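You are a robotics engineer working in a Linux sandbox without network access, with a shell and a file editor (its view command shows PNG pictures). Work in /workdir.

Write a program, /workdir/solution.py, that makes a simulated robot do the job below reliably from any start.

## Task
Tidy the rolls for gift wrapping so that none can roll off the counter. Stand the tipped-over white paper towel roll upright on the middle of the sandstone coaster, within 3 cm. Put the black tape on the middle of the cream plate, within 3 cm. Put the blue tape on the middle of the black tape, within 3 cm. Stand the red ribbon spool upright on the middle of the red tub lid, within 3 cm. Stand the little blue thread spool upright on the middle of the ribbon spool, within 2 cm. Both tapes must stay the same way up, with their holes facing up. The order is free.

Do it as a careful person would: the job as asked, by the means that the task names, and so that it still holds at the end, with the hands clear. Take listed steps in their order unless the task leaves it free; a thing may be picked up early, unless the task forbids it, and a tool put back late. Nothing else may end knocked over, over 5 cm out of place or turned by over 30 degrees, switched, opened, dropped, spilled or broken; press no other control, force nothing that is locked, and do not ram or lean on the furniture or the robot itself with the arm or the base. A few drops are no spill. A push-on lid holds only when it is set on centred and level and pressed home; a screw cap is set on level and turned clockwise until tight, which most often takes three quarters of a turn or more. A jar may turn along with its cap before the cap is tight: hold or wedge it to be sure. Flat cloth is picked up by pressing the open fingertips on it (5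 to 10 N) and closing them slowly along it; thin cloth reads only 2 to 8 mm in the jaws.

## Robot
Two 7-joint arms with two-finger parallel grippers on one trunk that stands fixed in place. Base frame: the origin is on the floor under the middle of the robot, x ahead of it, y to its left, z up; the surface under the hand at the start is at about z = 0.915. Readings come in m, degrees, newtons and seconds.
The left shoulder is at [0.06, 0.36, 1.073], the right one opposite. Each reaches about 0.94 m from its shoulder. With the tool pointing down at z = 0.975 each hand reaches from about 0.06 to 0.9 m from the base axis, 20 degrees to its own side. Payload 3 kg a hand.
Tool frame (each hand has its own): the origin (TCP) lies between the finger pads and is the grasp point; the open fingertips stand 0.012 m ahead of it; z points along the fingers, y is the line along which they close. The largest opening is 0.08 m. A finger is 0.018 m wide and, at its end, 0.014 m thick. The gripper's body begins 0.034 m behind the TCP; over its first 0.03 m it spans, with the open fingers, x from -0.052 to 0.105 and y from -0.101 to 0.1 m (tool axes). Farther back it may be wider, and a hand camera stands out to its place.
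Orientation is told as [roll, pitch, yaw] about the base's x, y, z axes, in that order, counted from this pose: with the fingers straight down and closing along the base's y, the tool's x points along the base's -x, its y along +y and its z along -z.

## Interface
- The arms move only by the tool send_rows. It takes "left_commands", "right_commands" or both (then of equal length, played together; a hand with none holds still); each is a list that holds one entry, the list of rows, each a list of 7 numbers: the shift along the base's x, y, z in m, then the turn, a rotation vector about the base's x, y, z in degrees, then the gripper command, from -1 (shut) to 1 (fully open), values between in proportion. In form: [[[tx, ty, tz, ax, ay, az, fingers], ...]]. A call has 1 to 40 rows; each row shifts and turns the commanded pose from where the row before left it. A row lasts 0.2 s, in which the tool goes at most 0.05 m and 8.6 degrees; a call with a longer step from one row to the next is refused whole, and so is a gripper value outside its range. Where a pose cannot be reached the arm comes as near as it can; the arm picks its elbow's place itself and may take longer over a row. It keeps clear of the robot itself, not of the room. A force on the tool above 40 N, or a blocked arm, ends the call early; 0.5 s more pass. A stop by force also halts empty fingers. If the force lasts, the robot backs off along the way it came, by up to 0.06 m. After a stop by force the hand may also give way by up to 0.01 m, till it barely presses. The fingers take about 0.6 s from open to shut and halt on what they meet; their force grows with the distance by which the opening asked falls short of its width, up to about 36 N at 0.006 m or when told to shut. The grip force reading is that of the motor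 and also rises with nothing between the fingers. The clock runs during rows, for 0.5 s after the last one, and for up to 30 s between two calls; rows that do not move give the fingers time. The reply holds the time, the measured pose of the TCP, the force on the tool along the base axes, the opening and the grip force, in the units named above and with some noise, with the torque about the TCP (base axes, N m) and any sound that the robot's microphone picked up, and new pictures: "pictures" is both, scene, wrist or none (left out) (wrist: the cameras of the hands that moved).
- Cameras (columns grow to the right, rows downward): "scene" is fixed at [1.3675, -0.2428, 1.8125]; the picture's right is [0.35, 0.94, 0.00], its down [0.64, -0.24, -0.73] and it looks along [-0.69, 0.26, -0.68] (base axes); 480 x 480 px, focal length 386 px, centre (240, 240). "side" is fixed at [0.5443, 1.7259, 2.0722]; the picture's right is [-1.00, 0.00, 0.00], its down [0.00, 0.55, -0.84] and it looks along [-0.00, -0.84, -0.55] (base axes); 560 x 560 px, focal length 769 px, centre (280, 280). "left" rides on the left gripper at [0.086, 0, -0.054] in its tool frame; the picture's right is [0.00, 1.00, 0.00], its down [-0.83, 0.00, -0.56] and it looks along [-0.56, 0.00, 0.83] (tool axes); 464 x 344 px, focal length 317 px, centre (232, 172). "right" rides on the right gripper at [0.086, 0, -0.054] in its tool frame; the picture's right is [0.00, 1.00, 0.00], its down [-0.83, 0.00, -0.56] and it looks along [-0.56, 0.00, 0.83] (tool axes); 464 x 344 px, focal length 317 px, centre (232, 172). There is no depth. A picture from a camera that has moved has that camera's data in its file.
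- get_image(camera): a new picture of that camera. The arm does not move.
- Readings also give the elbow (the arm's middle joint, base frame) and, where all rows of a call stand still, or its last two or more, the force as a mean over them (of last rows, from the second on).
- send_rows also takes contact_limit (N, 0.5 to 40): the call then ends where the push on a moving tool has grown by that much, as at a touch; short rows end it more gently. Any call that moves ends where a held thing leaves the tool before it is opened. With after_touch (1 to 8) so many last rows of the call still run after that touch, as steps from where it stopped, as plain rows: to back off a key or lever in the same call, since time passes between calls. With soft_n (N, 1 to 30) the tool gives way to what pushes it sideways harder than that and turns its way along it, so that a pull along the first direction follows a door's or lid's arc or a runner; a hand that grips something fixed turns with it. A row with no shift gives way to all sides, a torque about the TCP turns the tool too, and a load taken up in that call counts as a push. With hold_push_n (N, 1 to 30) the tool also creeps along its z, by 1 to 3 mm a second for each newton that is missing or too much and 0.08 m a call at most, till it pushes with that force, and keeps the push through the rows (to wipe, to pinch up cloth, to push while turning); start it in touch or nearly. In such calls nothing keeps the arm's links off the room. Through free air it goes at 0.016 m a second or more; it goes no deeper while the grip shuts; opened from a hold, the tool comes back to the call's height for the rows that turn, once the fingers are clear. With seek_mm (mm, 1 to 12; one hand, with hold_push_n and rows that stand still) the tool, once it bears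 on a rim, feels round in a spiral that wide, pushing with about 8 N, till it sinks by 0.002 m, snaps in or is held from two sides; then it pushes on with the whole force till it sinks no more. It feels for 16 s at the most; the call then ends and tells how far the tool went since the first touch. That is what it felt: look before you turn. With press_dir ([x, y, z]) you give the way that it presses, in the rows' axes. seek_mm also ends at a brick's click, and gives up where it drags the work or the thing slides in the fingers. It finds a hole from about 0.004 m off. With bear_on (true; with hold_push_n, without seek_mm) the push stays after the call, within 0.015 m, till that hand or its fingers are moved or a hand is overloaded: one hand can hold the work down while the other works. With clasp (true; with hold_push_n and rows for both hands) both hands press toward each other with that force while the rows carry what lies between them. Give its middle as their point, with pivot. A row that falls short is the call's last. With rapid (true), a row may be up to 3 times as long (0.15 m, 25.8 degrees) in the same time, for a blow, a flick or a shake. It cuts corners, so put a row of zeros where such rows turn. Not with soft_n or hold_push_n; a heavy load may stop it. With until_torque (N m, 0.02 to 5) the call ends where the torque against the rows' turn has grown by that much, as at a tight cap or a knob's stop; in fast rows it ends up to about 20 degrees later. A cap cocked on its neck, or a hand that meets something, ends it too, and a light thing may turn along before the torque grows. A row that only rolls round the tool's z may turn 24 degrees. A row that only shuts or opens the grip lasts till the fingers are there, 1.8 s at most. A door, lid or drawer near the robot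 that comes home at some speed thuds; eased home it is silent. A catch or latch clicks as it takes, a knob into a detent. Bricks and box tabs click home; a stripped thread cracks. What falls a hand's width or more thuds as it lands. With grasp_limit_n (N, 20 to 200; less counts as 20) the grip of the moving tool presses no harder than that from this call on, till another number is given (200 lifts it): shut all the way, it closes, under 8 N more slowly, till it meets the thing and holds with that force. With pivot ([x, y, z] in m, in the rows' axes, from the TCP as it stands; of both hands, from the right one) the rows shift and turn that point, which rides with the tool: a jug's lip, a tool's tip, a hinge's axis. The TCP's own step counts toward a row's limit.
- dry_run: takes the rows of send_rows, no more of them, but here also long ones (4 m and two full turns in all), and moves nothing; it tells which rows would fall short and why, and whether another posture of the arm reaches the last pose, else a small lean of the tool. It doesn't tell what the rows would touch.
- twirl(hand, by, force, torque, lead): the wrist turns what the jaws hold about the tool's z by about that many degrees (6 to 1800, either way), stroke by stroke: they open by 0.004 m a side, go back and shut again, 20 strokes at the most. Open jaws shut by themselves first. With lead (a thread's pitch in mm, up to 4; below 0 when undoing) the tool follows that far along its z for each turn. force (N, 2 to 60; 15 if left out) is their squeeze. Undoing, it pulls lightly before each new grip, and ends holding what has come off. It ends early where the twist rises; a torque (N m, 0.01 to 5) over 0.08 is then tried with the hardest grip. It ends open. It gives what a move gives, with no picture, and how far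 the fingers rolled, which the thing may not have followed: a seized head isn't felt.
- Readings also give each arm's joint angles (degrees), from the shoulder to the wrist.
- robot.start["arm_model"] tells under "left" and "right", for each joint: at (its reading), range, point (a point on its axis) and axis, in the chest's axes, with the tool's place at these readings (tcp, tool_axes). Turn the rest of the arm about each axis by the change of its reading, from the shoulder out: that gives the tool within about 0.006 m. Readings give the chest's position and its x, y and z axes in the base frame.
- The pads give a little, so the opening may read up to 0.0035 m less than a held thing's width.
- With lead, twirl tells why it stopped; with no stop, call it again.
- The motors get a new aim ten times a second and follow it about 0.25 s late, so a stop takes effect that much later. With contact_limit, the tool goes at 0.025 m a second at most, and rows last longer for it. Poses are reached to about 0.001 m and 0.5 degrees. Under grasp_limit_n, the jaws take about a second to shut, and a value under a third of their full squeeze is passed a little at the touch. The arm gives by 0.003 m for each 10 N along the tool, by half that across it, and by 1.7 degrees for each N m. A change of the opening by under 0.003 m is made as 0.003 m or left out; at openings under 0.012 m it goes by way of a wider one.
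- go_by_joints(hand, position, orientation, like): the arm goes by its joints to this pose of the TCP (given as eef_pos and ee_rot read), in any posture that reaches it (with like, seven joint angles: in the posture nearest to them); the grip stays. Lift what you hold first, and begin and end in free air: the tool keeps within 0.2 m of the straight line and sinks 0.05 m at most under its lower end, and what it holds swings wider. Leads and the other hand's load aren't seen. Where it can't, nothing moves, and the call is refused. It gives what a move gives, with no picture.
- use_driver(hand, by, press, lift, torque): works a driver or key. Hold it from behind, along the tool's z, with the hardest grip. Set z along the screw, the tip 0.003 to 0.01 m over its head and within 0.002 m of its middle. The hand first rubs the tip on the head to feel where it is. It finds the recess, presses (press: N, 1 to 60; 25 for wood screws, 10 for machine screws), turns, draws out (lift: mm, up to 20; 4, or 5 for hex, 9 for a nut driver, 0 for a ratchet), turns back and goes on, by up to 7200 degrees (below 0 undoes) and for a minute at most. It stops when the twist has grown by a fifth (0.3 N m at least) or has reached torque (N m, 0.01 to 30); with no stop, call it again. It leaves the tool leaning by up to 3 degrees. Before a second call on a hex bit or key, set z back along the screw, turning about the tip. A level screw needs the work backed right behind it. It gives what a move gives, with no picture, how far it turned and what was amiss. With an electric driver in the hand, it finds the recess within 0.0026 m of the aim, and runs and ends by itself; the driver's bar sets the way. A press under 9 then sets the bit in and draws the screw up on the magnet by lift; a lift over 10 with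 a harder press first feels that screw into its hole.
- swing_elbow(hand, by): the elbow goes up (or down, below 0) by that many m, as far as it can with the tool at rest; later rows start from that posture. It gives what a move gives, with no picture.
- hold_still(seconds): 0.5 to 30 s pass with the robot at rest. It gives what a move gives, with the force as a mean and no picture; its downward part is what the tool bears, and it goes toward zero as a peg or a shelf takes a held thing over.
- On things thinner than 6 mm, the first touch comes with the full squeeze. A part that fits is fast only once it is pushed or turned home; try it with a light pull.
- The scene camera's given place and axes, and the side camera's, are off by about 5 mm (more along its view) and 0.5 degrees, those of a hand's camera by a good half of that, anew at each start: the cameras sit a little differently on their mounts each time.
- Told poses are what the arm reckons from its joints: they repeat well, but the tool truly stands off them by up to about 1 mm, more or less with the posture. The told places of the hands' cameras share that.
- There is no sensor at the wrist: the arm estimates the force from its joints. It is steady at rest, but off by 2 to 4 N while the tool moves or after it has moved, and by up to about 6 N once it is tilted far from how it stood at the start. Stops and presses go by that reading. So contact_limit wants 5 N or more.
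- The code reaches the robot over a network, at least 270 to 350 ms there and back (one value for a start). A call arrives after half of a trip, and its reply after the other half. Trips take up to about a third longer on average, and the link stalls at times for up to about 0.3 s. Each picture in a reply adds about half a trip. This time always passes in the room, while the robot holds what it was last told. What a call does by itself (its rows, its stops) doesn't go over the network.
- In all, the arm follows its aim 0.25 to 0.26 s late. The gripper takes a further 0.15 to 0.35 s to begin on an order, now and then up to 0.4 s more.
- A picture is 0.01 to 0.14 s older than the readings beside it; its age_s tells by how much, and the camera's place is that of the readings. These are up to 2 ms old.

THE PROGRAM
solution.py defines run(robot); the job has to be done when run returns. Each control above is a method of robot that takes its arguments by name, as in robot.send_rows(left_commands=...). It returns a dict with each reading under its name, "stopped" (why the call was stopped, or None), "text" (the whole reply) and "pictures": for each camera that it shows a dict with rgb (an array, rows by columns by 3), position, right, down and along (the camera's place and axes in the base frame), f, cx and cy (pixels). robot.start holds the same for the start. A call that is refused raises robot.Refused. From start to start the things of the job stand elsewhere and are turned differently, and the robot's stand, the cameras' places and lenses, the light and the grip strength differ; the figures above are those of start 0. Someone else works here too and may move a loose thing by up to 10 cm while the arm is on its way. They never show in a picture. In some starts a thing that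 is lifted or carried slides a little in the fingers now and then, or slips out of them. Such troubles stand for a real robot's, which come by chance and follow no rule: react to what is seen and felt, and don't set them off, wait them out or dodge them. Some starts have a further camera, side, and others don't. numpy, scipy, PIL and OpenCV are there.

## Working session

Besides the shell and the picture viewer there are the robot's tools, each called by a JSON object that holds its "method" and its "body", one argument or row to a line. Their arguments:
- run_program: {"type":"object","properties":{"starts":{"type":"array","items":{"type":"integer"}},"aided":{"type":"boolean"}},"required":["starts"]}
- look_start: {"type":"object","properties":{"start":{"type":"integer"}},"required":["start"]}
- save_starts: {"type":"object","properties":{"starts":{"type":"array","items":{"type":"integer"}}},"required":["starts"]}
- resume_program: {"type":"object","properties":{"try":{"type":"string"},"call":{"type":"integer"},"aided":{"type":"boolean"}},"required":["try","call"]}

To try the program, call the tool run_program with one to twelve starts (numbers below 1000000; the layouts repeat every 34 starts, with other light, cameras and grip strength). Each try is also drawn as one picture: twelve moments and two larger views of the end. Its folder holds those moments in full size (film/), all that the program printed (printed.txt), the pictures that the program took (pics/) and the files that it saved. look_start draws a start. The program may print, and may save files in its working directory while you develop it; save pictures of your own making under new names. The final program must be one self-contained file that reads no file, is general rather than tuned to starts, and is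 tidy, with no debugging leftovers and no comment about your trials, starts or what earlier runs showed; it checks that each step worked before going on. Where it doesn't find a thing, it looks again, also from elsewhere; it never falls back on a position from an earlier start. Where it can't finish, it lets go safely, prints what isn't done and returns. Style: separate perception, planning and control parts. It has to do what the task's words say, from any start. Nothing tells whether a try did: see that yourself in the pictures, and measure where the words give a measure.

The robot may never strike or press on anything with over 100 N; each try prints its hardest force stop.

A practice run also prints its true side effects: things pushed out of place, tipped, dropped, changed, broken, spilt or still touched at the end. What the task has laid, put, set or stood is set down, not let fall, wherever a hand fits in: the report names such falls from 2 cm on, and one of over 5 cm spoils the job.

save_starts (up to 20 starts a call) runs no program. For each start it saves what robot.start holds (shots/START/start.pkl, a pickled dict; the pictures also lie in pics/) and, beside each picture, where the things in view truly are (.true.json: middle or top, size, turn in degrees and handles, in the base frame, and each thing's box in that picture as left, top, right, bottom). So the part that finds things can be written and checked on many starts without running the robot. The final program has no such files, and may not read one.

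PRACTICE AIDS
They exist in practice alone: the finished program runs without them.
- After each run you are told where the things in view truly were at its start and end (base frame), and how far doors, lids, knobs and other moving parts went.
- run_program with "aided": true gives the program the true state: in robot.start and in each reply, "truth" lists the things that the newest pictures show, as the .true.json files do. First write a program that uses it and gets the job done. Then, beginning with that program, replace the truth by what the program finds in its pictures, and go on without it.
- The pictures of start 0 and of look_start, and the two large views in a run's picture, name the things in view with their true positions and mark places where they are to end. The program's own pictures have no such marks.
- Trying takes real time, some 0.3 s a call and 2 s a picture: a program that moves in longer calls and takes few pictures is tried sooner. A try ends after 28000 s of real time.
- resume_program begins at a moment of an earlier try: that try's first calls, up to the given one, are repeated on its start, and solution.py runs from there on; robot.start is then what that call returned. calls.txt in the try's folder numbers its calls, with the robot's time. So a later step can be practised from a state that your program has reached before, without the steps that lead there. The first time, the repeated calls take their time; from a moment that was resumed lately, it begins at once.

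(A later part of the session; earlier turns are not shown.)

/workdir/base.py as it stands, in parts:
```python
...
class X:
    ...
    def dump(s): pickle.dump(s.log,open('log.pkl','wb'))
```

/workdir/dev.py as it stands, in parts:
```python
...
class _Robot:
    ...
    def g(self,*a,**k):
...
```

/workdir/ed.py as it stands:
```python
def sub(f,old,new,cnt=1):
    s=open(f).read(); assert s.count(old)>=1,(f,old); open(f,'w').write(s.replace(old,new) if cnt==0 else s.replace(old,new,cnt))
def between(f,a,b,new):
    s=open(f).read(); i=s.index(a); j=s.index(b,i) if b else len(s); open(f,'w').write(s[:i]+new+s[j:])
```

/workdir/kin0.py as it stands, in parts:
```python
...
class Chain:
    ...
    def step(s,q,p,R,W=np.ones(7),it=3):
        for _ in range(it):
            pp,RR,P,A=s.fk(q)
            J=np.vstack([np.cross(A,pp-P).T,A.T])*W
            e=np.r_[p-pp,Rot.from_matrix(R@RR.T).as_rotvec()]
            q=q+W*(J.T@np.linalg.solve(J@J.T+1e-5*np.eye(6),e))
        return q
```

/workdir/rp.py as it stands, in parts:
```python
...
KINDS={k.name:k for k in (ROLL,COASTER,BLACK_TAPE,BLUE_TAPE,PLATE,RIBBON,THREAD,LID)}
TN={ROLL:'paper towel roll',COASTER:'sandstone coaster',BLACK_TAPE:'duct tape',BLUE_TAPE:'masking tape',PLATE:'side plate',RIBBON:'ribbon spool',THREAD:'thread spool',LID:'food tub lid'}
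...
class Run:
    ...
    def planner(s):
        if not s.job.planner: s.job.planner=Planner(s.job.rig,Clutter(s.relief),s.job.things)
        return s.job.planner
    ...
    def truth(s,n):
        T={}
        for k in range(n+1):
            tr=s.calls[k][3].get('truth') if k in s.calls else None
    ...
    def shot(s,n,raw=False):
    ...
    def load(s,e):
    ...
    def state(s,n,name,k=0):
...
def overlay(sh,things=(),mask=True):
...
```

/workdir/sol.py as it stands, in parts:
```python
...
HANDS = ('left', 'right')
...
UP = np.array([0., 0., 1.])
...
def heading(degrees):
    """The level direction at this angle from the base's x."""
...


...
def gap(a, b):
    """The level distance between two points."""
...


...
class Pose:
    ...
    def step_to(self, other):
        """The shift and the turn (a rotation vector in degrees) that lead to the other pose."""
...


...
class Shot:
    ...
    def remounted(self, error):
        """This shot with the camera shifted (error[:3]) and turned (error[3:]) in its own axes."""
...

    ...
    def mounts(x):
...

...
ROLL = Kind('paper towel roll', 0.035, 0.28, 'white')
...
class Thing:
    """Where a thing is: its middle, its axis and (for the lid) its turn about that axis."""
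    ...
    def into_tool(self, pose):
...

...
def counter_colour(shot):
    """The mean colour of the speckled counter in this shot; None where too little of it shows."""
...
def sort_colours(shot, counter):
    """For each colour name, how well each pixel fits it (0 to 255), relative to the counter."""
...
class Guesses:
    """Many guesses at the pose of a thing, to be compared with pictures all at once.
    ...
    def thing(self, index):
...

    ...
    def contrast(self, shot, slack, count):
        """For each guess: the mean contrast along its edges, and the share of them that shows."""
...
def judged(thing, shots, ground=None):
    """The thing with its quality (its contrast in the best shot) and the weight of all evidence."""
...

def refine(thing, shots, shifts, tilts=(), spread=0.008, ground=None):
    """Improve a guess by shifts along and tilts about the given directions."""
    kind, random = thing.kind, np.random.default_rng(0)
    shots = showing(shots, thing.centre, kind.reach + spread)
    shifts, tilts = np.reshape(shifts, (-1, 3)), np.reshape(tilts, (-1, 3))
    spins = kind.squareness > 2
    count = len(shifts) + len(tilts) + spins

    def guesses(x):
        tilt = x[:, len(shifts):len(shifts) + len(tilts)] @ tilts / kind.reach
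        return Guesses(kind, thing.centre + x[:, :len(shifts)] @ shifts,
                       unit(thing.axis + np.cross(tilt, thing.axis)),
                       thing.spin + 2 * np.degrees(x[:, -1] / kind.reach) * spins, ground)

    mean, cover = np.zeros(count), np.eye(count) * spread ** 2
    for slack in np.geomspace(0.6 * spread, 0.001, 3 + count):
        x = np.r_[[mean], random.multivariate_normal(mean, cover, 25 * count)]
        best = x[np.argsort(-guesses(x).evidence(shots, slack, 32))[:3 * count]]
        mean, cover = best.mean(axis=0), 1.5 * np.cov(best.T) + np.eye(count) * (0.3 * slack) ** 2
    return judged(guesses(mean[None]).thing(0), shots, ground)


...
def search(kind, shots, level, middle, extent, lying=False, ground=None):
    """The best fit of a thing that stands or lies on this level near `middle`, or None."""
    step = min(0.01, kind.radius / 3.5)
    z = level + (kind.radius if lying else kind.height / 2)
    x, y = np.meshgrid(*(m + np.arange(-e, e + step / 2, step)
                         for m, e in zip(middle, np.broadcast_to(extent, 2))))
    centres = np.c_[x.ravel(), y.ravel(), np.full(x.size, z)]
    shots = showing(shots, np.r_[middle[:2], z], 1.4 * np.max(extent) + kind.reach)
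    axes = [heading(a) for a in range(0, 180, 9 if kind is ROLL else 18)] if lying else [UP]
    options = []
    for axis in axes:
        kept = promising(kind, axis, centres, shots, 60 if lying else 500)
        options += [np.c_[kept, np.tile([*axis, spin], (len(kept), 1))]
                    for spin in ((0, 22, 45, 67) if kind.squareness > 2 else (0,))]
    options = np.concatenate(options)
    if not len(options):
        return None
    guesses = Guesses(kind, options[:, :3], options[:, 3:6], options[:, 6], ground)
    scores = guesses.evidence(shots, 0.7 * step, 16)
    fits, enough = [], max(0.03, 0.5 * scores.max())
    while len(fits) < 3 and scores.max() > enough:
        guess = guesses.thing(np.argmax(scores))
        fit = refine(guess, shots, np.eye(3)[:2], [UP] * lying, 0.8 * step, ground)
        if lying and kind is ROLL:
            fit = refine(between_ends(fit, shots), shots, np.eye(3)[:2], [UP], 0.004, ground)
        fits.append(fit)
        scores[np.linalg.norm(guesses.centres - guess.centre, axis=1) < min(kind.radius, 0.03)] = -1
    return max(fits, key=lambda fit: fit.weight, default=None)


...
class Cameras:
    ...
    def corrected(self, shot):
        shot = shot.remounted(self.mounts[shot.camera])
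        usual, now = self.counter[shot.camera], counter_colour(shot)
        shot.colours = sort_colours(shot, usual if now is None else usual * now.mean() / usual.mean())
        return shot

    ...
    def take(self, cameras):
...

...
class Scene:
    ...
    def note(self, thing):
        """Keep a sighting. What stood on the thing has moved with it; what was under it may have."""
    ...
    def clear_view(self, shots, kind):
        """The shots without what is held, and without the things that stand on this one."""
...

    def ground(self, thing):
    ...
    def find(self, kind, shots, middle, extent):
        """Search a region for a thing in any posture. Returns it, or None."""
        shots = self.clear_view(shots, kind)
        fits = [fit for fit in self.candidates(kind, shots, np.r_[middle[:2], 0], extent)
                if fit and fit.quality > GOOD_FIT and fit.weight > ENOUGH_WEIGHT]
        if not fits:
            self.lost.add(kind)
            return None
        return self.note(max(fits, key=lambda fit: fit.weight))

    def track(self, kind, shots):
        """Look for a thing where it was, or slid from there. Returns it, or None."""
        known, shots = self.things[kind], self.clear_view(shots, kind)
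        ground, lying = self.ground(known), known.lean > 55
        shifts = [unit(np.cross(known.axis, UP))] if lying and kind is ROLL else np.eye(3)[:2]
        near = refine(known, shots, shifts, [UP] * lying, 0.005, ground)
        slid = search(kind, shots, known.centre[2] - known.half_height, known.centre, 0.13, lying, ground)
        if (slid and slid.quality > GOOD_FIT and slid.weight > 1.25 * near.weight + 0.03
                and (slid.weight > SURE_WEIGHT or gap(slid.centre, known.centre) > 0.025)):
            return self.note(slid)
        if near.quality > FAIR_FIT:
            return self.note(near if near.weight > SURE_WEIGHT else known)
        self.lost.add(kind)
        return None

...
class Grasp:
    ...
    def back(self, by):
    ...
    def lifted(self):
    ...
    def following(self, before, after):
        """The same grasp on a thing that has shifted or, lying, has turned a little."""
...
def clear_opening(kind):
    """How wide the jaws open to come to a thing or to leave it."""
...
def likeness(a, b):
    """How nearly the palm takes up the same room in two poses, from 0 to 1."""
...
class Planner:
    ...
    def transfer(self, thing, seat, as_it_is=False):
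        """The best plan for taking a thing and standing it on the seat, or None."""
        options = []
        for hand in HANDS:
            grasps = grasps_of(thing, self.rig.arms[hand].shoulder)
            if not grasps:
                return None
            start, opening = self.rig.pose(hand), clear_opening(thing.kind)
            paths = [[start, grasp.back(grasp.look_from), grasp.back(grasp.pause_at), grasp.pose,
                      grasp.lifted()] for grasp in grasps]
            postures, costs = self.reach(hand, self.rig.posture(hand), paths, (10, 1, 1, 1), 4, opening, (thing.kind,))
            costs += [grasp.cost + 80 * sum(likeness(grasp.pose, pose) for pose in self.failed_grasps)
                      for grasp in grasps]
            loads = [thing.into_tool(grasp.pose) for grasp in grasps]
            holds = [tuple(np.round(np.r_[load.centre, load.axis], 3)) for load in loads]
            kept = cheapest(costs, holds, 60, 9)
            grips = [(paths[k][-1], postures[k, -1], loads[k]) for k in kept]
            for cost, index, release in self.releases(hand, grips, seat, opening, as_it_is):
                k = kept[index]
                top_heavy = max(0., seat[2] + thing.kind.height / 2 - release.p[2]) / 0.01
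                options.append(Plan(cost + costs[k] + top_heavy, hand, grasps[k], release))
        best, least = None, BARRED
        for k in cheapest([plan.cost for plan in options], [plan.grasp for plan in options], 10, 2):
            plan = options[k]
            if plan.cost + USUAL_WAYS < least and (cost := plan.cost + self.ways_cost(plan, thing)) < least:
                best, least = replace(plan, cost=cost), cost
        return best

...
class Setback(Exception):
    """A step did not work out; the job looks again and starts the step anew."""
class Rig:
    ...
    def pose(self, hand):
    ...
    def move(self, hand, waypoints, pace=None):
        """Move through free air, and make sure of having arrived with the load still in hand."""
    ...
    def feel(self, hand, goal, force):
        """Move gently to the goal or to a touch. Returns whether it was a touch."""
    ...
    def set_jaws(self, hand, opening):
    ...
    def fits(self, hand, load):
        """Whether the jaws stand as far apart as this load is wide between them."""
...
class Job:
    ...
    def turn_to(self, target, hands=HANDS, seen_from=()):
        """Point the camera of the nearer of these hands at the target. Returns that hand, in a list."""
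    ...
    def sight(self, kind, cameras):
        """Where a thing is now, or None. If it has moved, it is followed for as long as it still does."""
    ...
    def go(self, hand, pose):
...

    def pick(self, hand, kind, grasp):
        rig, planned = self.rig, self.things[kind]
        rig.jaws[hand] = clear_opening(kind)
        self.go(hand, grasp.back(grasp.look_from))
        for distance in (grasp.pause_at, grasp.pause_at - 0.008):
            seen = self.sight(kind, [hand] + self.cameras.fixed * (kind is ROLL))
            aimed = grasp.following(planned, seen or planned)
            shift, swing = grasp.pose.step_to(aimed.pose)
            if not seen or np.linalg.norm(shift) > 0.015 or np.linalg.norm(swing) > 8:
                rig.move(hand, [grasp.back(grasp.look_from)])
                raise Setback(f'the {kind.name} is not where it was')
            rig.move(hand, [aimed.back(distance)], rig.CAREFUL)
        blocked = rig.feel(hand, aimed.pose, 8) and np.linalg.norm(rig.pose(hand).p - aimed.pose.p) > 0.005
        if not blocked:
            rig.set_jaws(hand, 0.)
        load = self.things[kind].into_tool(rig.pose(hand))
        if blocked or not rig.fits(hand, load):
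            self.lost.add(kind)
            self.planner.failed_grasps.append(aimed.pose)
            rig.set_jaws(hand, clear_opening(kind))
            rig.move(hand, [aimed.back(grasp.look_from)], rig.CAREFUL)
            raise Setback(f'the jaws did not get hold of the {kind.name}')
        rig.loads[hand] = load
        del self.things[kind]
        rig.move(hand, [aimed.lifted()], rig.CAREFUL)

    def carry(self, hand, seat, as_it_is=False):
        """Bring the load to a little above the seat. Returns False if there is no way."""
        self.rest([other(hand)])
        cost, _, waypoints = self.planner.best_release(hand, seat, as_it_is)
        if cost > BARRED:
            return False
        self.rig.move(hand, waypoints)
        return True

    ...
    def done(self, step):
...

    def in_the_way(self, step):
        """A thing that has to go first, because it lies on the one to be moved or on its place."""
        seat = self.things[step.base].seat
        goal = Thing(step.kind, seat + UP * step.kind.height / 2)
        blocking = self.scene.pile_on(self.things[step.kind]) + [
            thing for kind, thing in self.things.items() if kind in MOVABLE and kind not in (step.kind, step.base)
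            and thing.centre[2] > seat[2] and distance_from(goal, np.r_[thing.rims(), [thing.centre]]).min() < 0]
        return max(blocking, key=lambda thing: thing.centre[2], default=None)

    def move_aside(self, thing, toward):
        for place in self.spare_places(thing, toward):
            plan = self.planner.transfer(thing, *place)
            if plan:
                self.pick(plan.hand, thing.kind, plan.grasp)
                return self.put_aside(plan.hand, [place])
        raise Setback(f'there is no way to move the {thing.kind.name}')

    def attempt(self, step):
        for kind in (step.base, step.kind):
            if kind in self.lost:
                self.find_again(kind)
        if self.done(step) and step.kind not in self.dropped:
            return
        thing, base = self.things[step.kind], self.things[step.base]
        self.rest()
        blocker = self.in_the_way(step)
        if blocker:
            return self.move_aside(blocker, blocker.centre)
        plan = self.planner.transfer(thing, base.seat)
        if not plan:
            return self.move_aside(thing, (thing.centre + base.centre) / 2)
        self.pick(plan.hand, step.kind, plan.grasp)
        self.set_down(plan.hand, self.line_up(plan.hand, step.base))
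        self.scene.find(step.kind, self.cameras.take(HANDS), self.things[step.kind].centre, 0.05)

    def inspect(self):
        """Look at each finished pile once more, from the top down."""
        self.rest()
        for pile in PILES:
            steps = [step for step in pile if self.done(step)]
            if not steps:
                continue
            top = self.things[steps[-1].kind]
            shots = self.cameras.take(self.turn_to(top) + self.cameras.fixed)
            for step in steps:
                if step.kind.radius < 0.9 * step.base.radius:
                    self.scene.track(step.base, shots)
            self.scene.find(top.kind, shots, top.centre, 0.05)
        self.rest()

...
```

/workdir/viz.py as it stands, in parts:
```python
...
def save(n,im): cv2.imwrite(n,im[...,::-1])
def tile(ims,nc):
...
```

View /workdir/v.png

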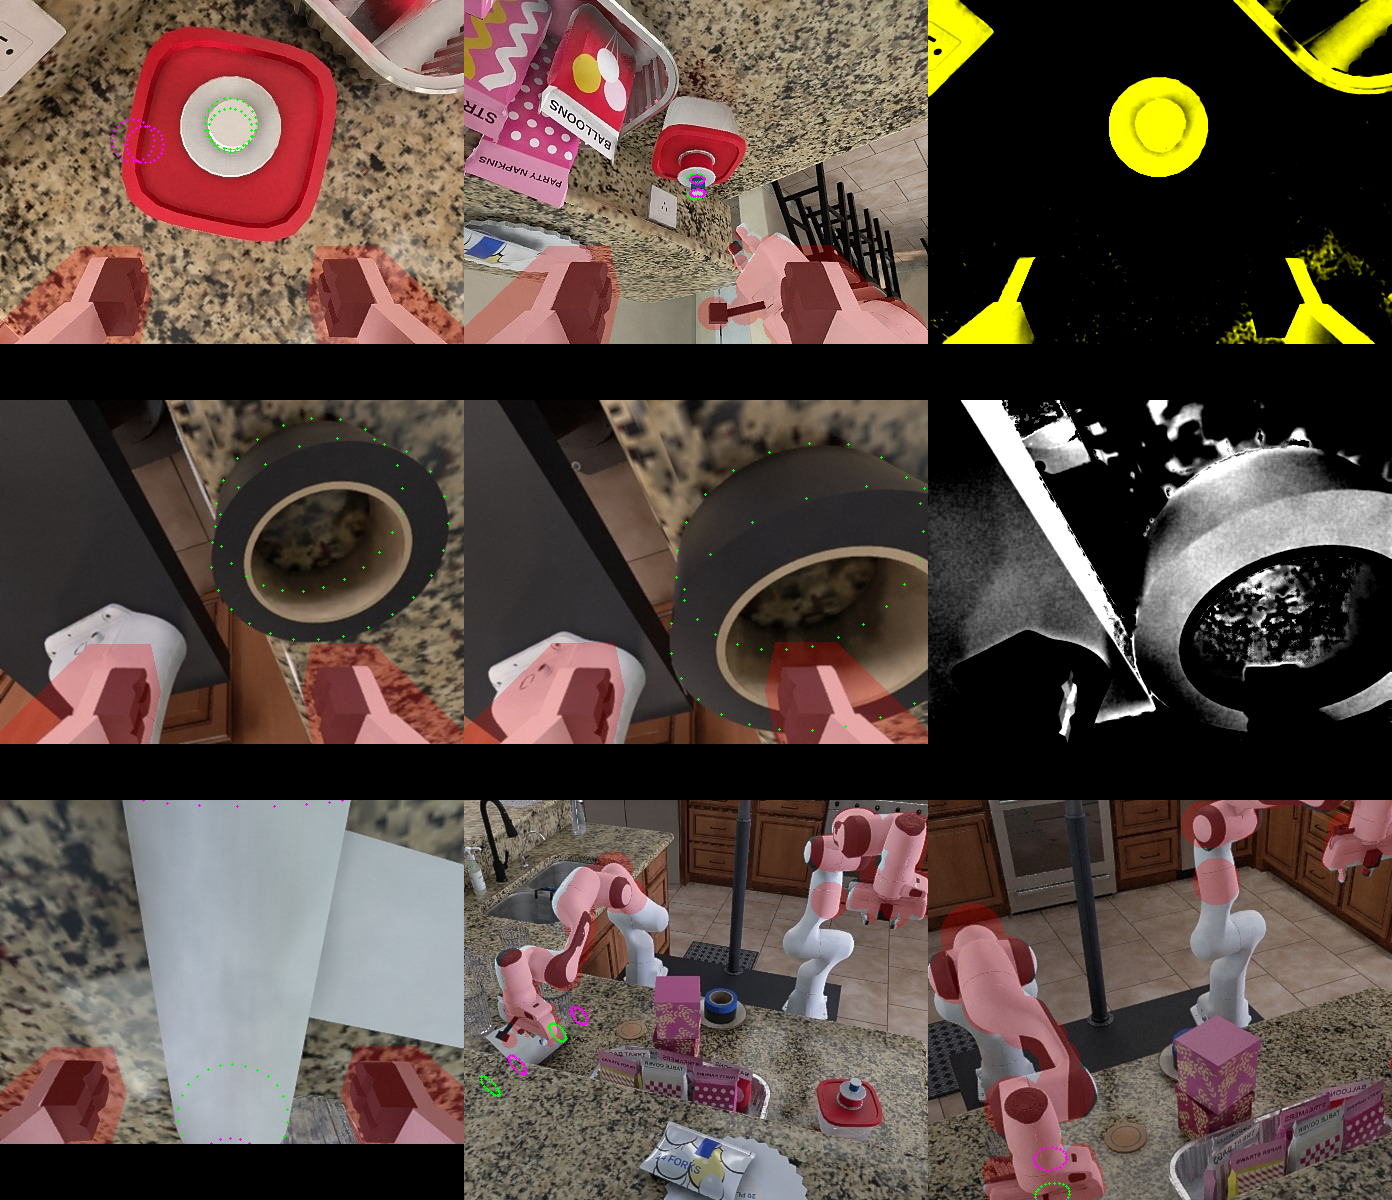

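```bash
cd /workdir && cat > t_q.py <<'E'
import re,glob,collections,numpy as np
Q=collections.defaultdict(list)
for f in sorted(glob.glob('runs/0{07,08,09,12}'.replace('{07,08,09,12}','0[789]')+'_*/log.txt')+glob.glob('runs/012_*/log.txt')):
    for l in open(f):
        m=re.match(r'\s*[\d.]+\s+(track|find) ([a-z ]+) \[([^\]]*)\] -> (None|<.*q([\d.]+) w([-\d.]+)(?: err\(([^)]*)\))?)',l)
        if m:
            n=len(m[3].split())
            Q[m[1],m[2],n].append((float(m[5]) if m[5] else -1,f.split('/')[1]))
for k in sorted(Q):
    q=np.array([x[0] for x in Q[k]]); ok=q[q>=0]
    print(k,len(q),'None',(q<0).sum(),np.percentile(ok,[0,5,25,50]).round(2) if len(ok) else '',sorted({x[1][1:].replace('start','') for x in Q[k] if x[0]<0}))
E
python t_q.py
```

```text
('find', 'black tape', 2) 57 None 2 [0.66 0.71 0.78 0.81] ['07_13']
('find', 'black tape', 3) 3 None 1 [0.7  0.71 0.74 0.78] ['07_13']
('find', 'black tape', 4) 47 None 0 [0.56 0.64 0.69 0.72] []
('find', 'blue tape', 2) 56 None 0 [0.98 0.98 1.   1.  ] []
('find', 'blue tape', 3) 46 None 0 [0.87 0.92 0.99 1.  ] []
('find', 'blue tape', 4) 46 None 0 [0.95 0.97 0.99 1.  ] []
('find', 'coaster', 4) 46 None 0 [0.6  0.8  0.88 0.91] []
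('find', 'paper towel roll', 2) 52 None 1 [0.53 0.69 0.89 0.92] ['08_30']
('find', 'paper towel roll', 3) 45 None 0 [0.81 0.84 0.92 0.95] []
('find', 'paper towel roll', 4) 46 None 0 [0.83 0.88 0.91 0.92] []
('find', 'plate', 2) 4 None 4  ['07_22']
('find', 'plate', 3) 4 None 4  ['07_22']
('find', 'plate', 4) 50 None 3 [0.69 0.99 1.   1.  ] ['07_22']
('find', 'ribbon spool', 2) 54 None 0 [0.64 0.93 0.98 1.  ] []
('find', 'ribbon spool', 3) 1 None 0 [0.98 0.98 0.98 0.98] []
('find', 'ribbon spool', 4) 46 None 0 [0.75 0.77 0.81 0.83] []
('find', 'thread spool', 2) 50 None 3 [0.45 0.48 0.56 0.62] ['09_33', '12_40', '12_43']
('find', 'thread spool', 3) 46 None 0 [0.51 0.52 0.6  0.66] []
('find', 'thread spool', 4) 46 None 0 [0.72 0.74 0.78 0.82] []
('find', 'tub lid', 2) 3 None 0 [0.66 0.66 0.66 0.66] []
('find', 'tub lid', 4) 46 None 0 [0.75 0.78 0.83 0.87] []
('track', 'black tape', 1) 125 None 12 [0.33 0.6  0.7  0.76] ['08_27', '09_30', '09_35', '12_41']
('track', 'black tape', 3) 11 None 2 [0.32 0.34 0.51 0.82] ['07_13']
('track', 'black tape', 4) 88 None 0 [0.48 0.55 0.68 0.73] []
('track', 'blue tape', 1) 120 None 0 [0.96 0.98 0.99 1.  ] []
('track', 'coaster', 3) 45 None 0 [0.57 0.59 0.7  0.8 ] []
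('track', 'coaster', 4) 97 None 0 [0.42 0.48 0.65 0.77] []
('track', 'paper towel roll', 1) 57 None 0 [0.53 0.62 0.8  0.85] []
('track', 'paper towel roll', 3) 117 None 0 [0.45 0.57 0.8  0.86] []
('track', 'plate', 3) 47 None 0 [0.73 0.78 0.84 0.87] []
('track', 'plate', 4) 96 None 4 [0.7  0.77 0.85 0.93] ['07_22']
('track', 'ribbon spool', 1) 102 None 0 [0.7  0.78 0.82 0.84] []
('track', 'ribbon spool', 3) 46 None 0 [0.93 0.94 0.96 0.97] []
('track', 'ribbon spool', 4) 90 None 0 [0.84 0.9  0.97 0.99] []
('track', 'thread spool', 1) 111 None 4 [0.62 0.72 0.82 0.89] ['08_31', '12_73']
('track', 'tub lid', 3) 47 None 0 [0.53 0.61 0.68 0.78] []
('track', 'tub lid', 4) 105 None 0 [0.56 0.58 0.67 0.77] []
```

```bash
cd /workdir && cat > t_blk.py <<'E'
from rp import *
import pickle
out=[]
for d in sorted(glob.glob('runs/00[789]_*')+glob.glob('runs/012_*')):
    run,st=d[5:].split('_start'); r=Run(run,int(st))
    for e in r.states:
        if e[2]=='track' and e[3]['args'][0][1] in('black tape','thread spool','blue tape','ribbon spool','paper towel roll') and len(e[3]['args'][1]) in (1,3) and e[3]['args'][1][0][0]=='S':
            if not any(v for v in e[3]['loads'].values()):
                kind=KINDS[e[3]['args'][0][1]]
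                if len(e[3]['args'][1])==3 and kind is not ROLL: continue
                n=e[3]['args'][1][0][1]; sh=r.shot(n,raw=True)
                T=r.truth(e[0])[TN[kind]]
                t=Thing(kind,np.array(T['centre']),heading(T['yaw']+90) if 55<T.get('tilt',0)<125 else UP.copy())
                sh=sh.remounted(r.job.cameras.mounts[sh.camera]); sh.rgb=cv2.imencode('.png',sh.rgb)[1]
                out.append((d[5:],n,kind.name,t.centre,t.axis,sh,r.job.cameras.counter[sh.camera]))
pickle.dump(out,open('/tmp/close.pkl','wb')); print(len(out))
E
python t_blk.py
cat > t_blk2.py <<'E'
from rp import *
out=pickle.load(open('/tmp/close.pkl','rb'))
rows=[];ims=[]
for d,n,k,c,a,sh,usual in out:
    if k!='black tape': continue
    sh.rgb=cv2.imdecode(sh.rgb,1); now=counter_colour(sh)
    sh.colours=sort_colours(sh,usual if now is None else usual*now.mean()/usual.mean()); sh.maps={}
    t=judged(Thing(KINDS[k],c,a),[sh])
    rows.append((t.quality,t.weight,d,n,None if now is None else round(now.mean()/usual.mean(),2),sh.rgb.mean()/usual.mean(),sh,t))
rows.sort(key=lambda x:x[0])
for r in rows[:16]: print('%.2f %.2f'%r[:2],*r[2:5],'%.2f'%r[5])
print(np.percentile([r[4] for r in rows if r[4]],[0,10,50,90,100]), sum(r[4] is None for r in rows),len(rows))
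seen=set()
for r in rows:
    if (r[2]) in seen: continue
    seen.add(r[2]); ims.append(overlay(r[6],[r[7]]))
    if len(ims)==9: break
save('v.png',tile(ims,3))
E
python t_blk2.py
```

```text
632
0.31 0.12 012_start41 59 0.61 0.66
0.31 0.12 012_start41 60 0.63 0.68
0.33 0.14 012_start41 45 0.62 0.67
0.34 0.15 012_start41 46 0.6 0.66
0.35 0.15 012_start41 31 0.61 0.67
0.37 0.22 008_start27 53 0.81 0.76
0.38 0.17 012_start41 32 0.55 0.61
0.38 0.18 012_start69 31 0.63 0.68
0.40 0.23 008_start27 54 0.8 0.75
0.43 0.21 012_start68 31 0.62 0.69
0.45 0.26 009_start30 31 1.0 0.95
0.45 0.26 009_start30 32 1.01 0.96
0.45 0.24 009_start35 45 0.53 0.77
0.49 0.26 009_start33 31 0.64 0.67
0.49 0.27 012_start42 31 0.67 0.68
0.50 0.19 009_start35 31 0.74 0.74
[0.48  0.614 0.79  0.916 1.01 ] 0 125
```

View /workdir/v.png

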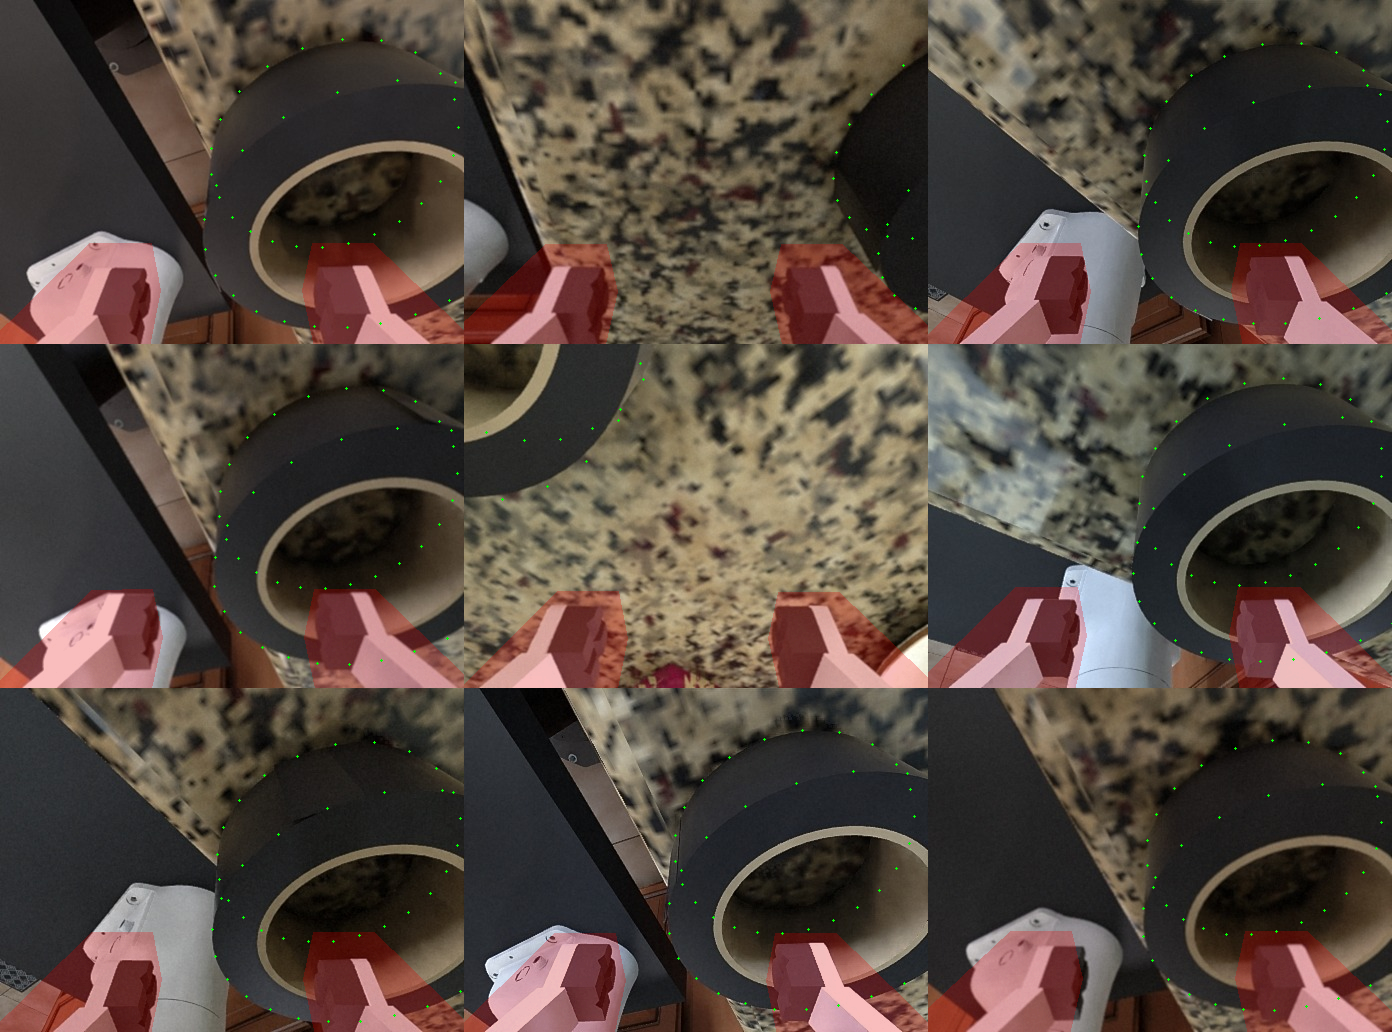

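```bash
cd /workdir && cat > t_blk3.py <<'E'
from rp import *
out=pickle.load(open('/tmp/close.pkl','rb'))
R=collections.defaultdict(list)
for d,n,k,c,a,sh,usual in out:
    sh.rgb=cv2.imdecode(sh.rgb,1); now=counter_colour(sh)
    e=1 if now is None else now.mean()/usual.mean()
    for p in (1,0.5,0.25,0):
        sh.colours=sort_colours(sh,usual*e**p); sh.maps={}
        R[k,p].append(judged(Thing(KINDS[k],c,a),[sh]).quality)
    R[k,-1].append(e); sh.rgb=sh.colours=sh.maps=None
for k in sorted(R): print(k,np.percentile(R[k],[0,3,10,25,50,90]).round(2))
E
python t_blk3.py
```

```text
('black tape', -1) [0.48 0.59 0.61 0.72 0.79 0.91]
('black tape', 0) [0.24 0.41 0.55 0.63 0.67 0.77]
('black tape', 0.25) [0.28 0.44 0.59 0.66 0.7  0.8 ]
('black tape', 0.5) [0.31 0.46 0.6  0.67 0.72 0.81]
('black tape', 1) [0.31 0.35 0.46 0.67 0.74 0.82]
('blue tape', -1) [0.59 0.69 0.73 0.77 0.81 0.92]
('blue tape', 0) [0.92 0.93 0.98 0.99 1.   1.  ]
('blue tape', 0.25) [0.92 0.93 0.98 0.99 1.   1.  ]
('blue tape', 0.5) [0.92 0.93 0.98 0.99 1.   1.  ]
('blue tape', 1) [0.92 0.93 0.97 0.99 1.   1.  ]
('paper towel roll', -1) [0.64 0.7  0.73 0.77 0.82 0.93]
('paper towel roll', 0) [0.49 0.57 0.69 0.75 0.79 0.84]
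('paper towel roll', 0.25) [0.5  0.58 0.7  0.78 0.82 0.85]
('paper towel roll', 0.5) [0.5  0.58 0.69 0.8  0.84 0.87]
('paper towel roll', 1) [0.48 0.55 0.68 0.81 0.86 0.88]
('ribbon spool', -1) [0.76 0.8  0.83 0.88 0.93 1.03]
('ribbon spool', 0) [0.33 0.55 0.75 0.77 0.82 1.  ]
('ribbon spool', 0.25) [0.34 0.56 0.75 0.78 0.82 1.  ]
('ribbon spool', 0.5) [0.35 0.56 0.76 0.79 0.83 1.  ]
('ribbon spool', 1) [0.37 0.57 0.76 0.8  0.83 1.  ]
('thread spool', -1) [0.73 0.82 0.87 0.91 0.95 1.03]
('thread spool', 0) [0.   0.32 0.49 0.69 0.8  0.99]
('thread spool', 0.25) [0.   0.32 0.49 0.7  0.81 0.99]
('thread spool', 0.5) [0.   0.31 0.49 0.7  0.81 1.  ]
('thread spool', 1) [0.   0.32 0.49 0.7  0.82 1.  ]
```

```bash
cd /workdir && cp sol.py /tmp/sol_old.py && cat > /tmp/e.py <<'E'
import sys; sys.path.insert(0,'/workdir')
from ed import *
f='src/d_sight.py'
sub(f,"""        shot = shot.remounted(self.mounts[shot.camera])
        usual, now = self.counter[shot.camera], counter_colour(shot)
        shot.colours = sort_colours(shot, usual if now is None else usual * now.mean() / usual.mean())
""","""        \"\"\"A darker counter is put down half to the exposure and half to shadows on it.\"\"\"
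        shot = shot.remounted(self.mounts[shot.camera])
        usual, now = self.counter[shot.camera], counter_colour(shot)
        exposure = 1. if now is None else np.sqrt(now.mean() / usual.mean())
        shot.colours = sort_colours(shot, usual * exposure)
""")
sub(f,"""        near = refine(known, shots, shifts, [UP] * lying, 0.005, ground)
""","""        near = weightiest([refine(known, shots, shifts, [UP] * lying, 0.005, ground), judged(known, shots, ground)])
""")
sub(f,"return self.note(max(fits, key=lambda fit: fit.weight))","return self.note(weightiest(fits))")
f='src/c_things.py'
sub(f,"    return max(fits, key=lambda fit: fit.weight, default=None)","    return weightiest(fits)")
sub(f,"def refine(",'''def weightiest(fits):
    return max(fits, key=lambda fit: fit.weight, default=None)


def refine(''')
f='src/f_plan.py'
sub(f,"""        options = []
        for hand in HANDS:
            grasps = grasps_of""","""        options = []
        failed = [pose for place, pose in self.failed_grasps if gap(place, thing.centre) < 0.02]
        for hand in HANDS:
            grasps = grasps_of""")
sub(f,"""            costs += [grasp.cost + 80 * sum(likeness(grasp.pose, pose) for pose in self.failed_grasps)
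                      for grasp in grasps]
""","""            costs += [grasp.cost + 80 * sum(likeness(grasp.pose, pose) for pose in failed) for grasp in grasps]
""")
f='src/h_job.py'
between(f,"    def pick(self","    def carry(",'''    def approach(self, hand, kind, grasp):
        """Come up to a thing, looking at it twice. Returns the grasp as aimed then, or None if it has moved."""
        planned = self.things[kind]
        self.rig.jaws[hand] = clear_opening(kind)
        self.go(hand, grasp.back(grasp.look_from))
        for distance in (grasp.pause_at, grasp.pause_at - 0.008):
            seen = self.sight(kind, [hand] + self.cameras.fixed * (kind is ROLL))
            aimed = grasp.following(planned, seen or planned)
            shift, swing = grasp.pose.step_to(aimed.pose)
            if not seen or np.linalg.norm(shift) > 0.015 or np.linalg.norm(swing) > 8:
                return None
            self.rig.move(hand, [aimed.back(distance)], self.rig.CAREFUL)
        return aimed

    def grip(self, hand, kind, pose):
        """Go in and shut the jaws. Returns whether they hold the thing."""
        rig = self.rig
        if rig.feel(hand, pose, 8) and np.linalg.norm(rig.pose(hand).p - pose.p) > 0.005:
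            return False
        rig.set_jaws(hand, 0.)
        if rig.fits(hand, self.things[kind].into_tool(rig.pose(hand))):
            return True
        rig.set_jaws(hand, clear_opening(kind))
        return False

    def pick(self, hand, kind, grasp):
        rig, place = self.rig, self.things[kind].centre
        aimed = self.approach(hand, kind, grasp)
        if not (aimed and self.grip(hand, kind, aimed.pose)):
            self.lost.add(kind)
            self.planner.failed_grasps.append((place, grasp.pose))
            rig.move(hand, [(aimed or grasp).back(grasp.look_from)], rig.CAREFUL)
            raise Setback(f'the {kind.name} ' + ('is not between the jaws' if aimed else 'is not where it was'))
        rig.loads[hand] = self.things.pop(kind).into_tool(rig.pose(hand))
        rig.move(hand, [aimed.lifted()], rig.CAREFUL)

''')
sub(f,"""        raise Setback(f'there is no way to move the""","""        self.lost.add(thing.kind)
        raise Setback(f'there is no way to move the""")
sub(f,"""        self.scene.find(step.kind, self.cameras.take(HANDS), self.things[step.kind].centre, 0.05)
""","""        self.confirm(step, self.cameras.take(HANDS))
""")
sub(f,"""            self.scene.find(top.kind, shots, top.centre, 0.05)
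""","""            self.confirm(steps[-1], shots)
""")
sub(f,"""            top = self.things[steps[-1].kind]
            shots = self.cameras.take(self.turn_to(top) + self.cameras.fixed)
""","""            shots = self.cameras.take(self.turn_to(self.things[steps[-1].kind]) + self.cameras.fixed)
""")
sub(f,"    def in_the_way(",'''    def confirm(self, step, shots):
        """Unless these shots show the step done, its thing has to be looked at from several sides."""
        self.scene.find(step.kind, shots, self.things[step.kind].centre, 0.05)
        if not self.done(step):
            self.lost.add(step.kind)

    def in_the_way(''')
E
python /tmp/e.py && sh build.sh dev && cat > t_re.py <<'E'
"""Replay logged find/track calls with the present code; compare with truth and the logged result."""
from rp import *
import re
part=int(sys.argv[1]); runs=sys.argv[2].split(',')
ds=sorted(d for r in runs for d in glob.glob(f'runs/{r}_*'))[part::2]
res=[]
for d in ds:
    run,st=d[5:].split('_start'); r=Run(run,int(st))
    cache={}
    sh0=r.shot
    def shot(n,raw=False):
        if n not in cache:
            if len(cache)>20: cache.clear()
            cache[n]=sh0(n)
        return cache[n]
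    r.shot=shot
    old=[l for l in open(d+'/log.txt') if re.match(r'\s*[\d.]+\s+(track|find) ',l)]
    es=[e for e in r.states if e[2] in('track','find')]
    for e,l in zip(es,old):
        a,kw=r.load(e); kind=a[0]
        t=getattr(r.job.scene,e[2])(*a,**kw)
        T=r.truth(e[0]).get(TN[kind])
        err=None if not(t and T) else t.centre-T['centre']
        m=re.search(r'err\(([^)]*)\)',l); olderr=np.array(m[1].split(),float)/1000 if m else None
        res.append((d[5:],e[0],e[2],kind.name,len(a[1]),err,olderr,t and t.quality,t and t.weight))
pickle.dump(res,open(f'/tmp/re{part}.pkl','wb'))
E
cat > t_re2.py <<'E'
import pickle,numpy as np,collections
res=pickle.load(open('/tmp/re0.pkl','rb'))+pickle.load(open('/tmp/re1.pkl','rb'))
n=lambda e: -1 if e is None else round(1000*float(np.hypot(*e[:2])))
G=collections.defaultdict(list)
for d,c,f,k,ns,e,o,q,w in sorted(res,key=lambda r:r[:2]):
    if (n(e)<0)!=(n(o)<0) or n(e)>9 or n(o)>9: print(d,c,f,k,ns,'new',n(e),'old',n(o),q and round(q,2),w and round(w,2))
    if n(e)>=0 and n(o)>=0: G[f,k].append((n(e),n(o),q))
for k in sorted(G): g=np.array(G[k]); print(k,len(g),np.percentile(g[:,:2],[50,95],axis=0).T.ravel(),np.percentile(g[:,2],[0,5,50]).round(2))
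E
(time python t_re.py 0 008,009,012) 2>&1 | tail -4 & python t_re.py 1 008,009,012; wait; python t_re2.py
```

```text
real	7m22.708s
user	7m13.668s
sys	0m1.854s
008_start23 185 find paper towel roll 2 new 1 old 33 0.95 1.53
008_start25 198 track coaster 4 new 10 old 7 0.43 0.36
008_start27 175 find thread spool 2 new 23 old 24 0.94 0.76
008_start29 139 find thread spool 2 new 23 old 23 0.99 0.81
008_start29 236 find thread spool 3 new -1 old 1 None None
008_start31 108 track tub lid 4 new 1 old 11 0.8 1.54
008_start31 114 track tub lid 4 new 1 old 12 0.81 1.61
008_start31 119 track tub lid 4 new 2 old 10 0.81 1.59
008_start31 182 track paper towel roll 3 new 3 old 17 0.86 0.49
008_start31 185 track paper towel roll 3 new 18 old 28 0.87 0.51
008_start31 188 track paper towel roll 3 new 28 old 37 0.86 0.51
008_start31 191 track paper towel roll 3 new 37 old 44 0.85 0.51
008_start31 194 track paper towel roll 3 new 44 old 41 0.87 0.52
008_start31 221 track paper towel roll 3 new 3 old 12 0.87 0.5
008_start31 224 track paper towel roll 3 new 12 old 20 0.86 0.5
008_start31 227 track paper towel roll 3 new 20 old 33 0.84 0.49
008_start31 230 track paper towel roll 3 new 33 old 41 0.86 0.52
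008_start31 233 track paper towel roll 3 new 42 old 37 0.86 0.52
008_start31 260 track paper towel roll 3 new 3 old 31 0.84 0.48
008_start31 263 track paper towel roll 3 new 31 old 40 0.86 0.5
008_start31 266 track paper towel roll 3 new 40 old 38 0.87 0.51
008_start31 293 track paper towel roll 3 new 3 old 10 0.87 0.52
008_start31 296 track paper towel roll 3 new 11 old 34 0.84 0.48
008_start31 299 track paper towel roll 3 new 34 old 36 0.86 0.51
008_start32 176 find paper towel roll 2 new -1 old 1 None None
009_start23 242 track coaster 4 new 2 old 14 0.57 0.52
009_start23 246 track coaster 4 new 15 old 15 0.46 0.17
009_start23 259 track coaster 4 new 16 old 11 0.47 0.18
009_start23 264 track coaster 4 new 11 old 1 0.67 0.39
009_start23 286 track coaster 4 new -1 old 16 None None
009_start23 290 track coaster 4 new -1 old 15 None None
009_start23 303 track coaster 4 new 15 old 2 0.53 0.22
009_start35 45 track black tape 1 new 2 old -1 0.64 0.49
009_start35 185 track coaster 4 new -1 old 1 None None
009_start36 139 find thread spool 2 new 75 old 2 0.51 0.33
009_start38 108 track tub lid 4 new 0 old 10 0.87 1.61
009_start38 143 find thread spool 2 new 23 old 0 1.0 0.82
012_start41 31 track black tape 1 new 1 old -1 0.67 0.51
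012_start41 32 track black tape 1 new 1 old -1 0.62 0.36
012_start41 45 track black tape 1 new 1 old -1 0.66 0.5
012_start41 46 track black tape 1 new 1 old -1 0.66 0.5
012_start41 59 track black tape 1 new 1 old -1 0.65 0.49
012_start41 172 find thread spool 2 new 16 old 5 0.47 0.29
012_start43 143 find thread spool 2 new 52 old -1 0.46 0.28
012_start46 155 track paper towel roll 3 new 3 old 103 0.72 0.38
012_start46 158 track paper towel roll 3 new 103 old 103 0.72 0.48
012_start47 182 find thread spool 2 new 67 old 67 0.57 0.39
012_start73 143 find thread spool 2 new -1 old 69 None None
('find', 'black tape') 79 [1. 3. 1. 3.] [0.55 0.63 0.76]
('find', 'blue tape') 117 [1. 2. 1. 2.] [0.89 0.95 0.99]
('find', 'coaster') 36 [2.   4.25 1.5  4.  ] [0.52 0.64 0.77]
('find', 'paper towel roll') 111 [1.  3.5 1.  4. ] [0.55 0.79 0.92]
('find', 'plate') 36 [1. 2. 1. 2.] [0.99 0.99 1.  ]
('find', 'ribbon spool') 80 [1. 3. 1. 2.] [0.73 0.76 0.99]
('find', 'thread spool') 107 [ 1. 13.  1.  4.] [0.47 0.48 0.67]
('find', 'tub lid') 38 [1.   2.   2.   4.15] [0.8  0.82 0.87]
('track', 'black tape') 149 [1. 3. 1. 3.] [0.44 0.59 0.73]
('track', 'blue tape') 100 [1. 2. 1. 2.] [0.97 0.98 1.  ]
('track', 'coaster') 110 [2.   7.65 2.   4.  ] [0.37 0.47 0.7 ]
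('track', 'paper towel roll') 117 [ 2.  33.2  2.  38.4] [0.44 0.62 0.85]
('track', 'plate') 108 [1. 2. 1. 2.] [0.59 0.67 0.86]
('track', 'ribbon spool') 187 [1. 2. 1. 2.] [0.76 0.8  0.97]
('track', 'thread spool') 89 [1. 2. 1. 2.] [0.66 0.71 0.89]
('track', 'tub lid') 118 [1.   2.15 2.   9.  ] [0.51 0.65 0.83]
```

```bash
cd /workdir && cat > t_v.py <<'E'
from rp import *
ims=[]
def tru(r,n,kind):
    T=r.truth(n)[TN[kind]]
    return Thing(kind,np.array(T['centre']),heading(T['yaw']+90) if 55<T.get('tilt',0)<125 else UP.copy())
def show(run,st,n,name,k=0,pics=2):
    r=Run(run,st); a,_=r.state(n,name,k); kind=a[0]; sc=r.job.scene
    shots=sc.clear_view(a[1],kind); t=tru(r,n,kind); known=sc.things[kind]; g=sc.ground(known)
    ex=[(lambda c:c is not None and round(c.mean()/r.job.cameras.counter[s.camera].mean(),2))(counter_colour(s)) for s in shots]
    print(run,st,kind.name,'true',t.centre,'known',known.centre,g,'q %.2f w %.2f'%(judged(t,shots,g).quality,judged(t,shots,g).weight),[(s.camera,np.round(np.ravel(Guesses(kind,t.centre[None],t.axis[None],np.zeros(1),g).contrast(s,min(.003,kind.radius/9),48)),2)) for s in shots],ex)
    f=getattr(sc,name)(*a)
    print('   ->',f and (f.centre,f.lean,f.quality,f.weight))
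    for s in shots[:pics]: ims.append(overlay(s,[t,f])[:344,:464])
show('009',38,143,'find'); show('009',35,185,'track'); show('008',32,176,'find'); show('008',29,236,'find',pics=1); show('012',41,172,'find');show('009',36,139,'find',pics=1);show('012',43,143,'find')
save('v.png',tile(ims,3))
E
python t_v.py
```

```text
009 38 thread spool true [0.766 0.356 1.074] known [0.766 0.356 1.074] white q 0.61 w 0.77 [('left', array([0.61, 1.  ])), ('right', array([0.46, 1.  ]))] [np.float32(0.98), np.float32(1.09)]
   -> (array([0.77 , 0.379, 1.074]), 8.103207011311657e-05, 0.9969833780866152, 0.8169833455103334)
009 35 coaster true [ 0.721 -0.218  0.918] known [ 0.72  -0.218  0.918] None q 0.28 w 0.18 [('left', array([0.28, 0.62])), ('right', array([0., 0.])), ('scene', array([0.28, 0.65])), ('side', array([0.04, 0.65]))] [np.float32(0.77), False, np.float32(0.99), np.float32(1.0)]
   -> None
008 32 paper towel roll true [ 0.599 -0.25   1.062] known [ 0.6   -0.254  1.062] tan q 0.45 w 0.54 [('left', array([0.44, 0.83])), ('right', array([0.45, 0.85]))] [np.float32(0.85), np.float32(1.05)]
   -> None
008 29 thread spool true [0.811 0.451 1.074] known [0.812 0.454 1.074] white q 0.43 w 0.72 [('left', array([0.34, 1.  ])), ('scene', array([0.43, 1.  ])), ('side', array([0.4, 1. ]))] [np.float32(0.88), np.float32(1.0), np.float32(1.0)]
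   -> None
012 41 thread spool true [0.762 0.519 1.074] known [0.762 0.519 1.074] white q 0.36 w 0.21 [('left', array([0., 0.])), ('right', array([0.36, 1.  ]))] [np.float32(0.98), np.float32(0.9)]
   -> (array([0.75 , 0.508, 1.073]), 90.0, 0.4673406706744103, 0.28734066819518633)
009 36 thread spool true [0.842 0.443 1.074] known [0.842 0.441 1.074] white q 0.41 w 0.26 [('left', array([0.15, 1.  ])), ('right', array([0.41, 1.  ]))] [np.float32(0.98), np.float32(1.09)]
   -> (array([0.887, 0.502, 1.035]), 8.103207011311657e-05, 0.5145780286603691, 0.3345780276696678)
012 43 thread spool true [0.856 0.409 1.074] known [0.857 0.407 1.074] white q 0.38 w 0.21 [('left', array([0.13, 1.  ])), ('right', array([0.38, 1.  ]))] [np.float32(0.87), np.float32(1.15)]
   -> (array([0.882, 0.454, 1.033]), 90.0, 0.4600352572195614, 0.28003525634867577)
```

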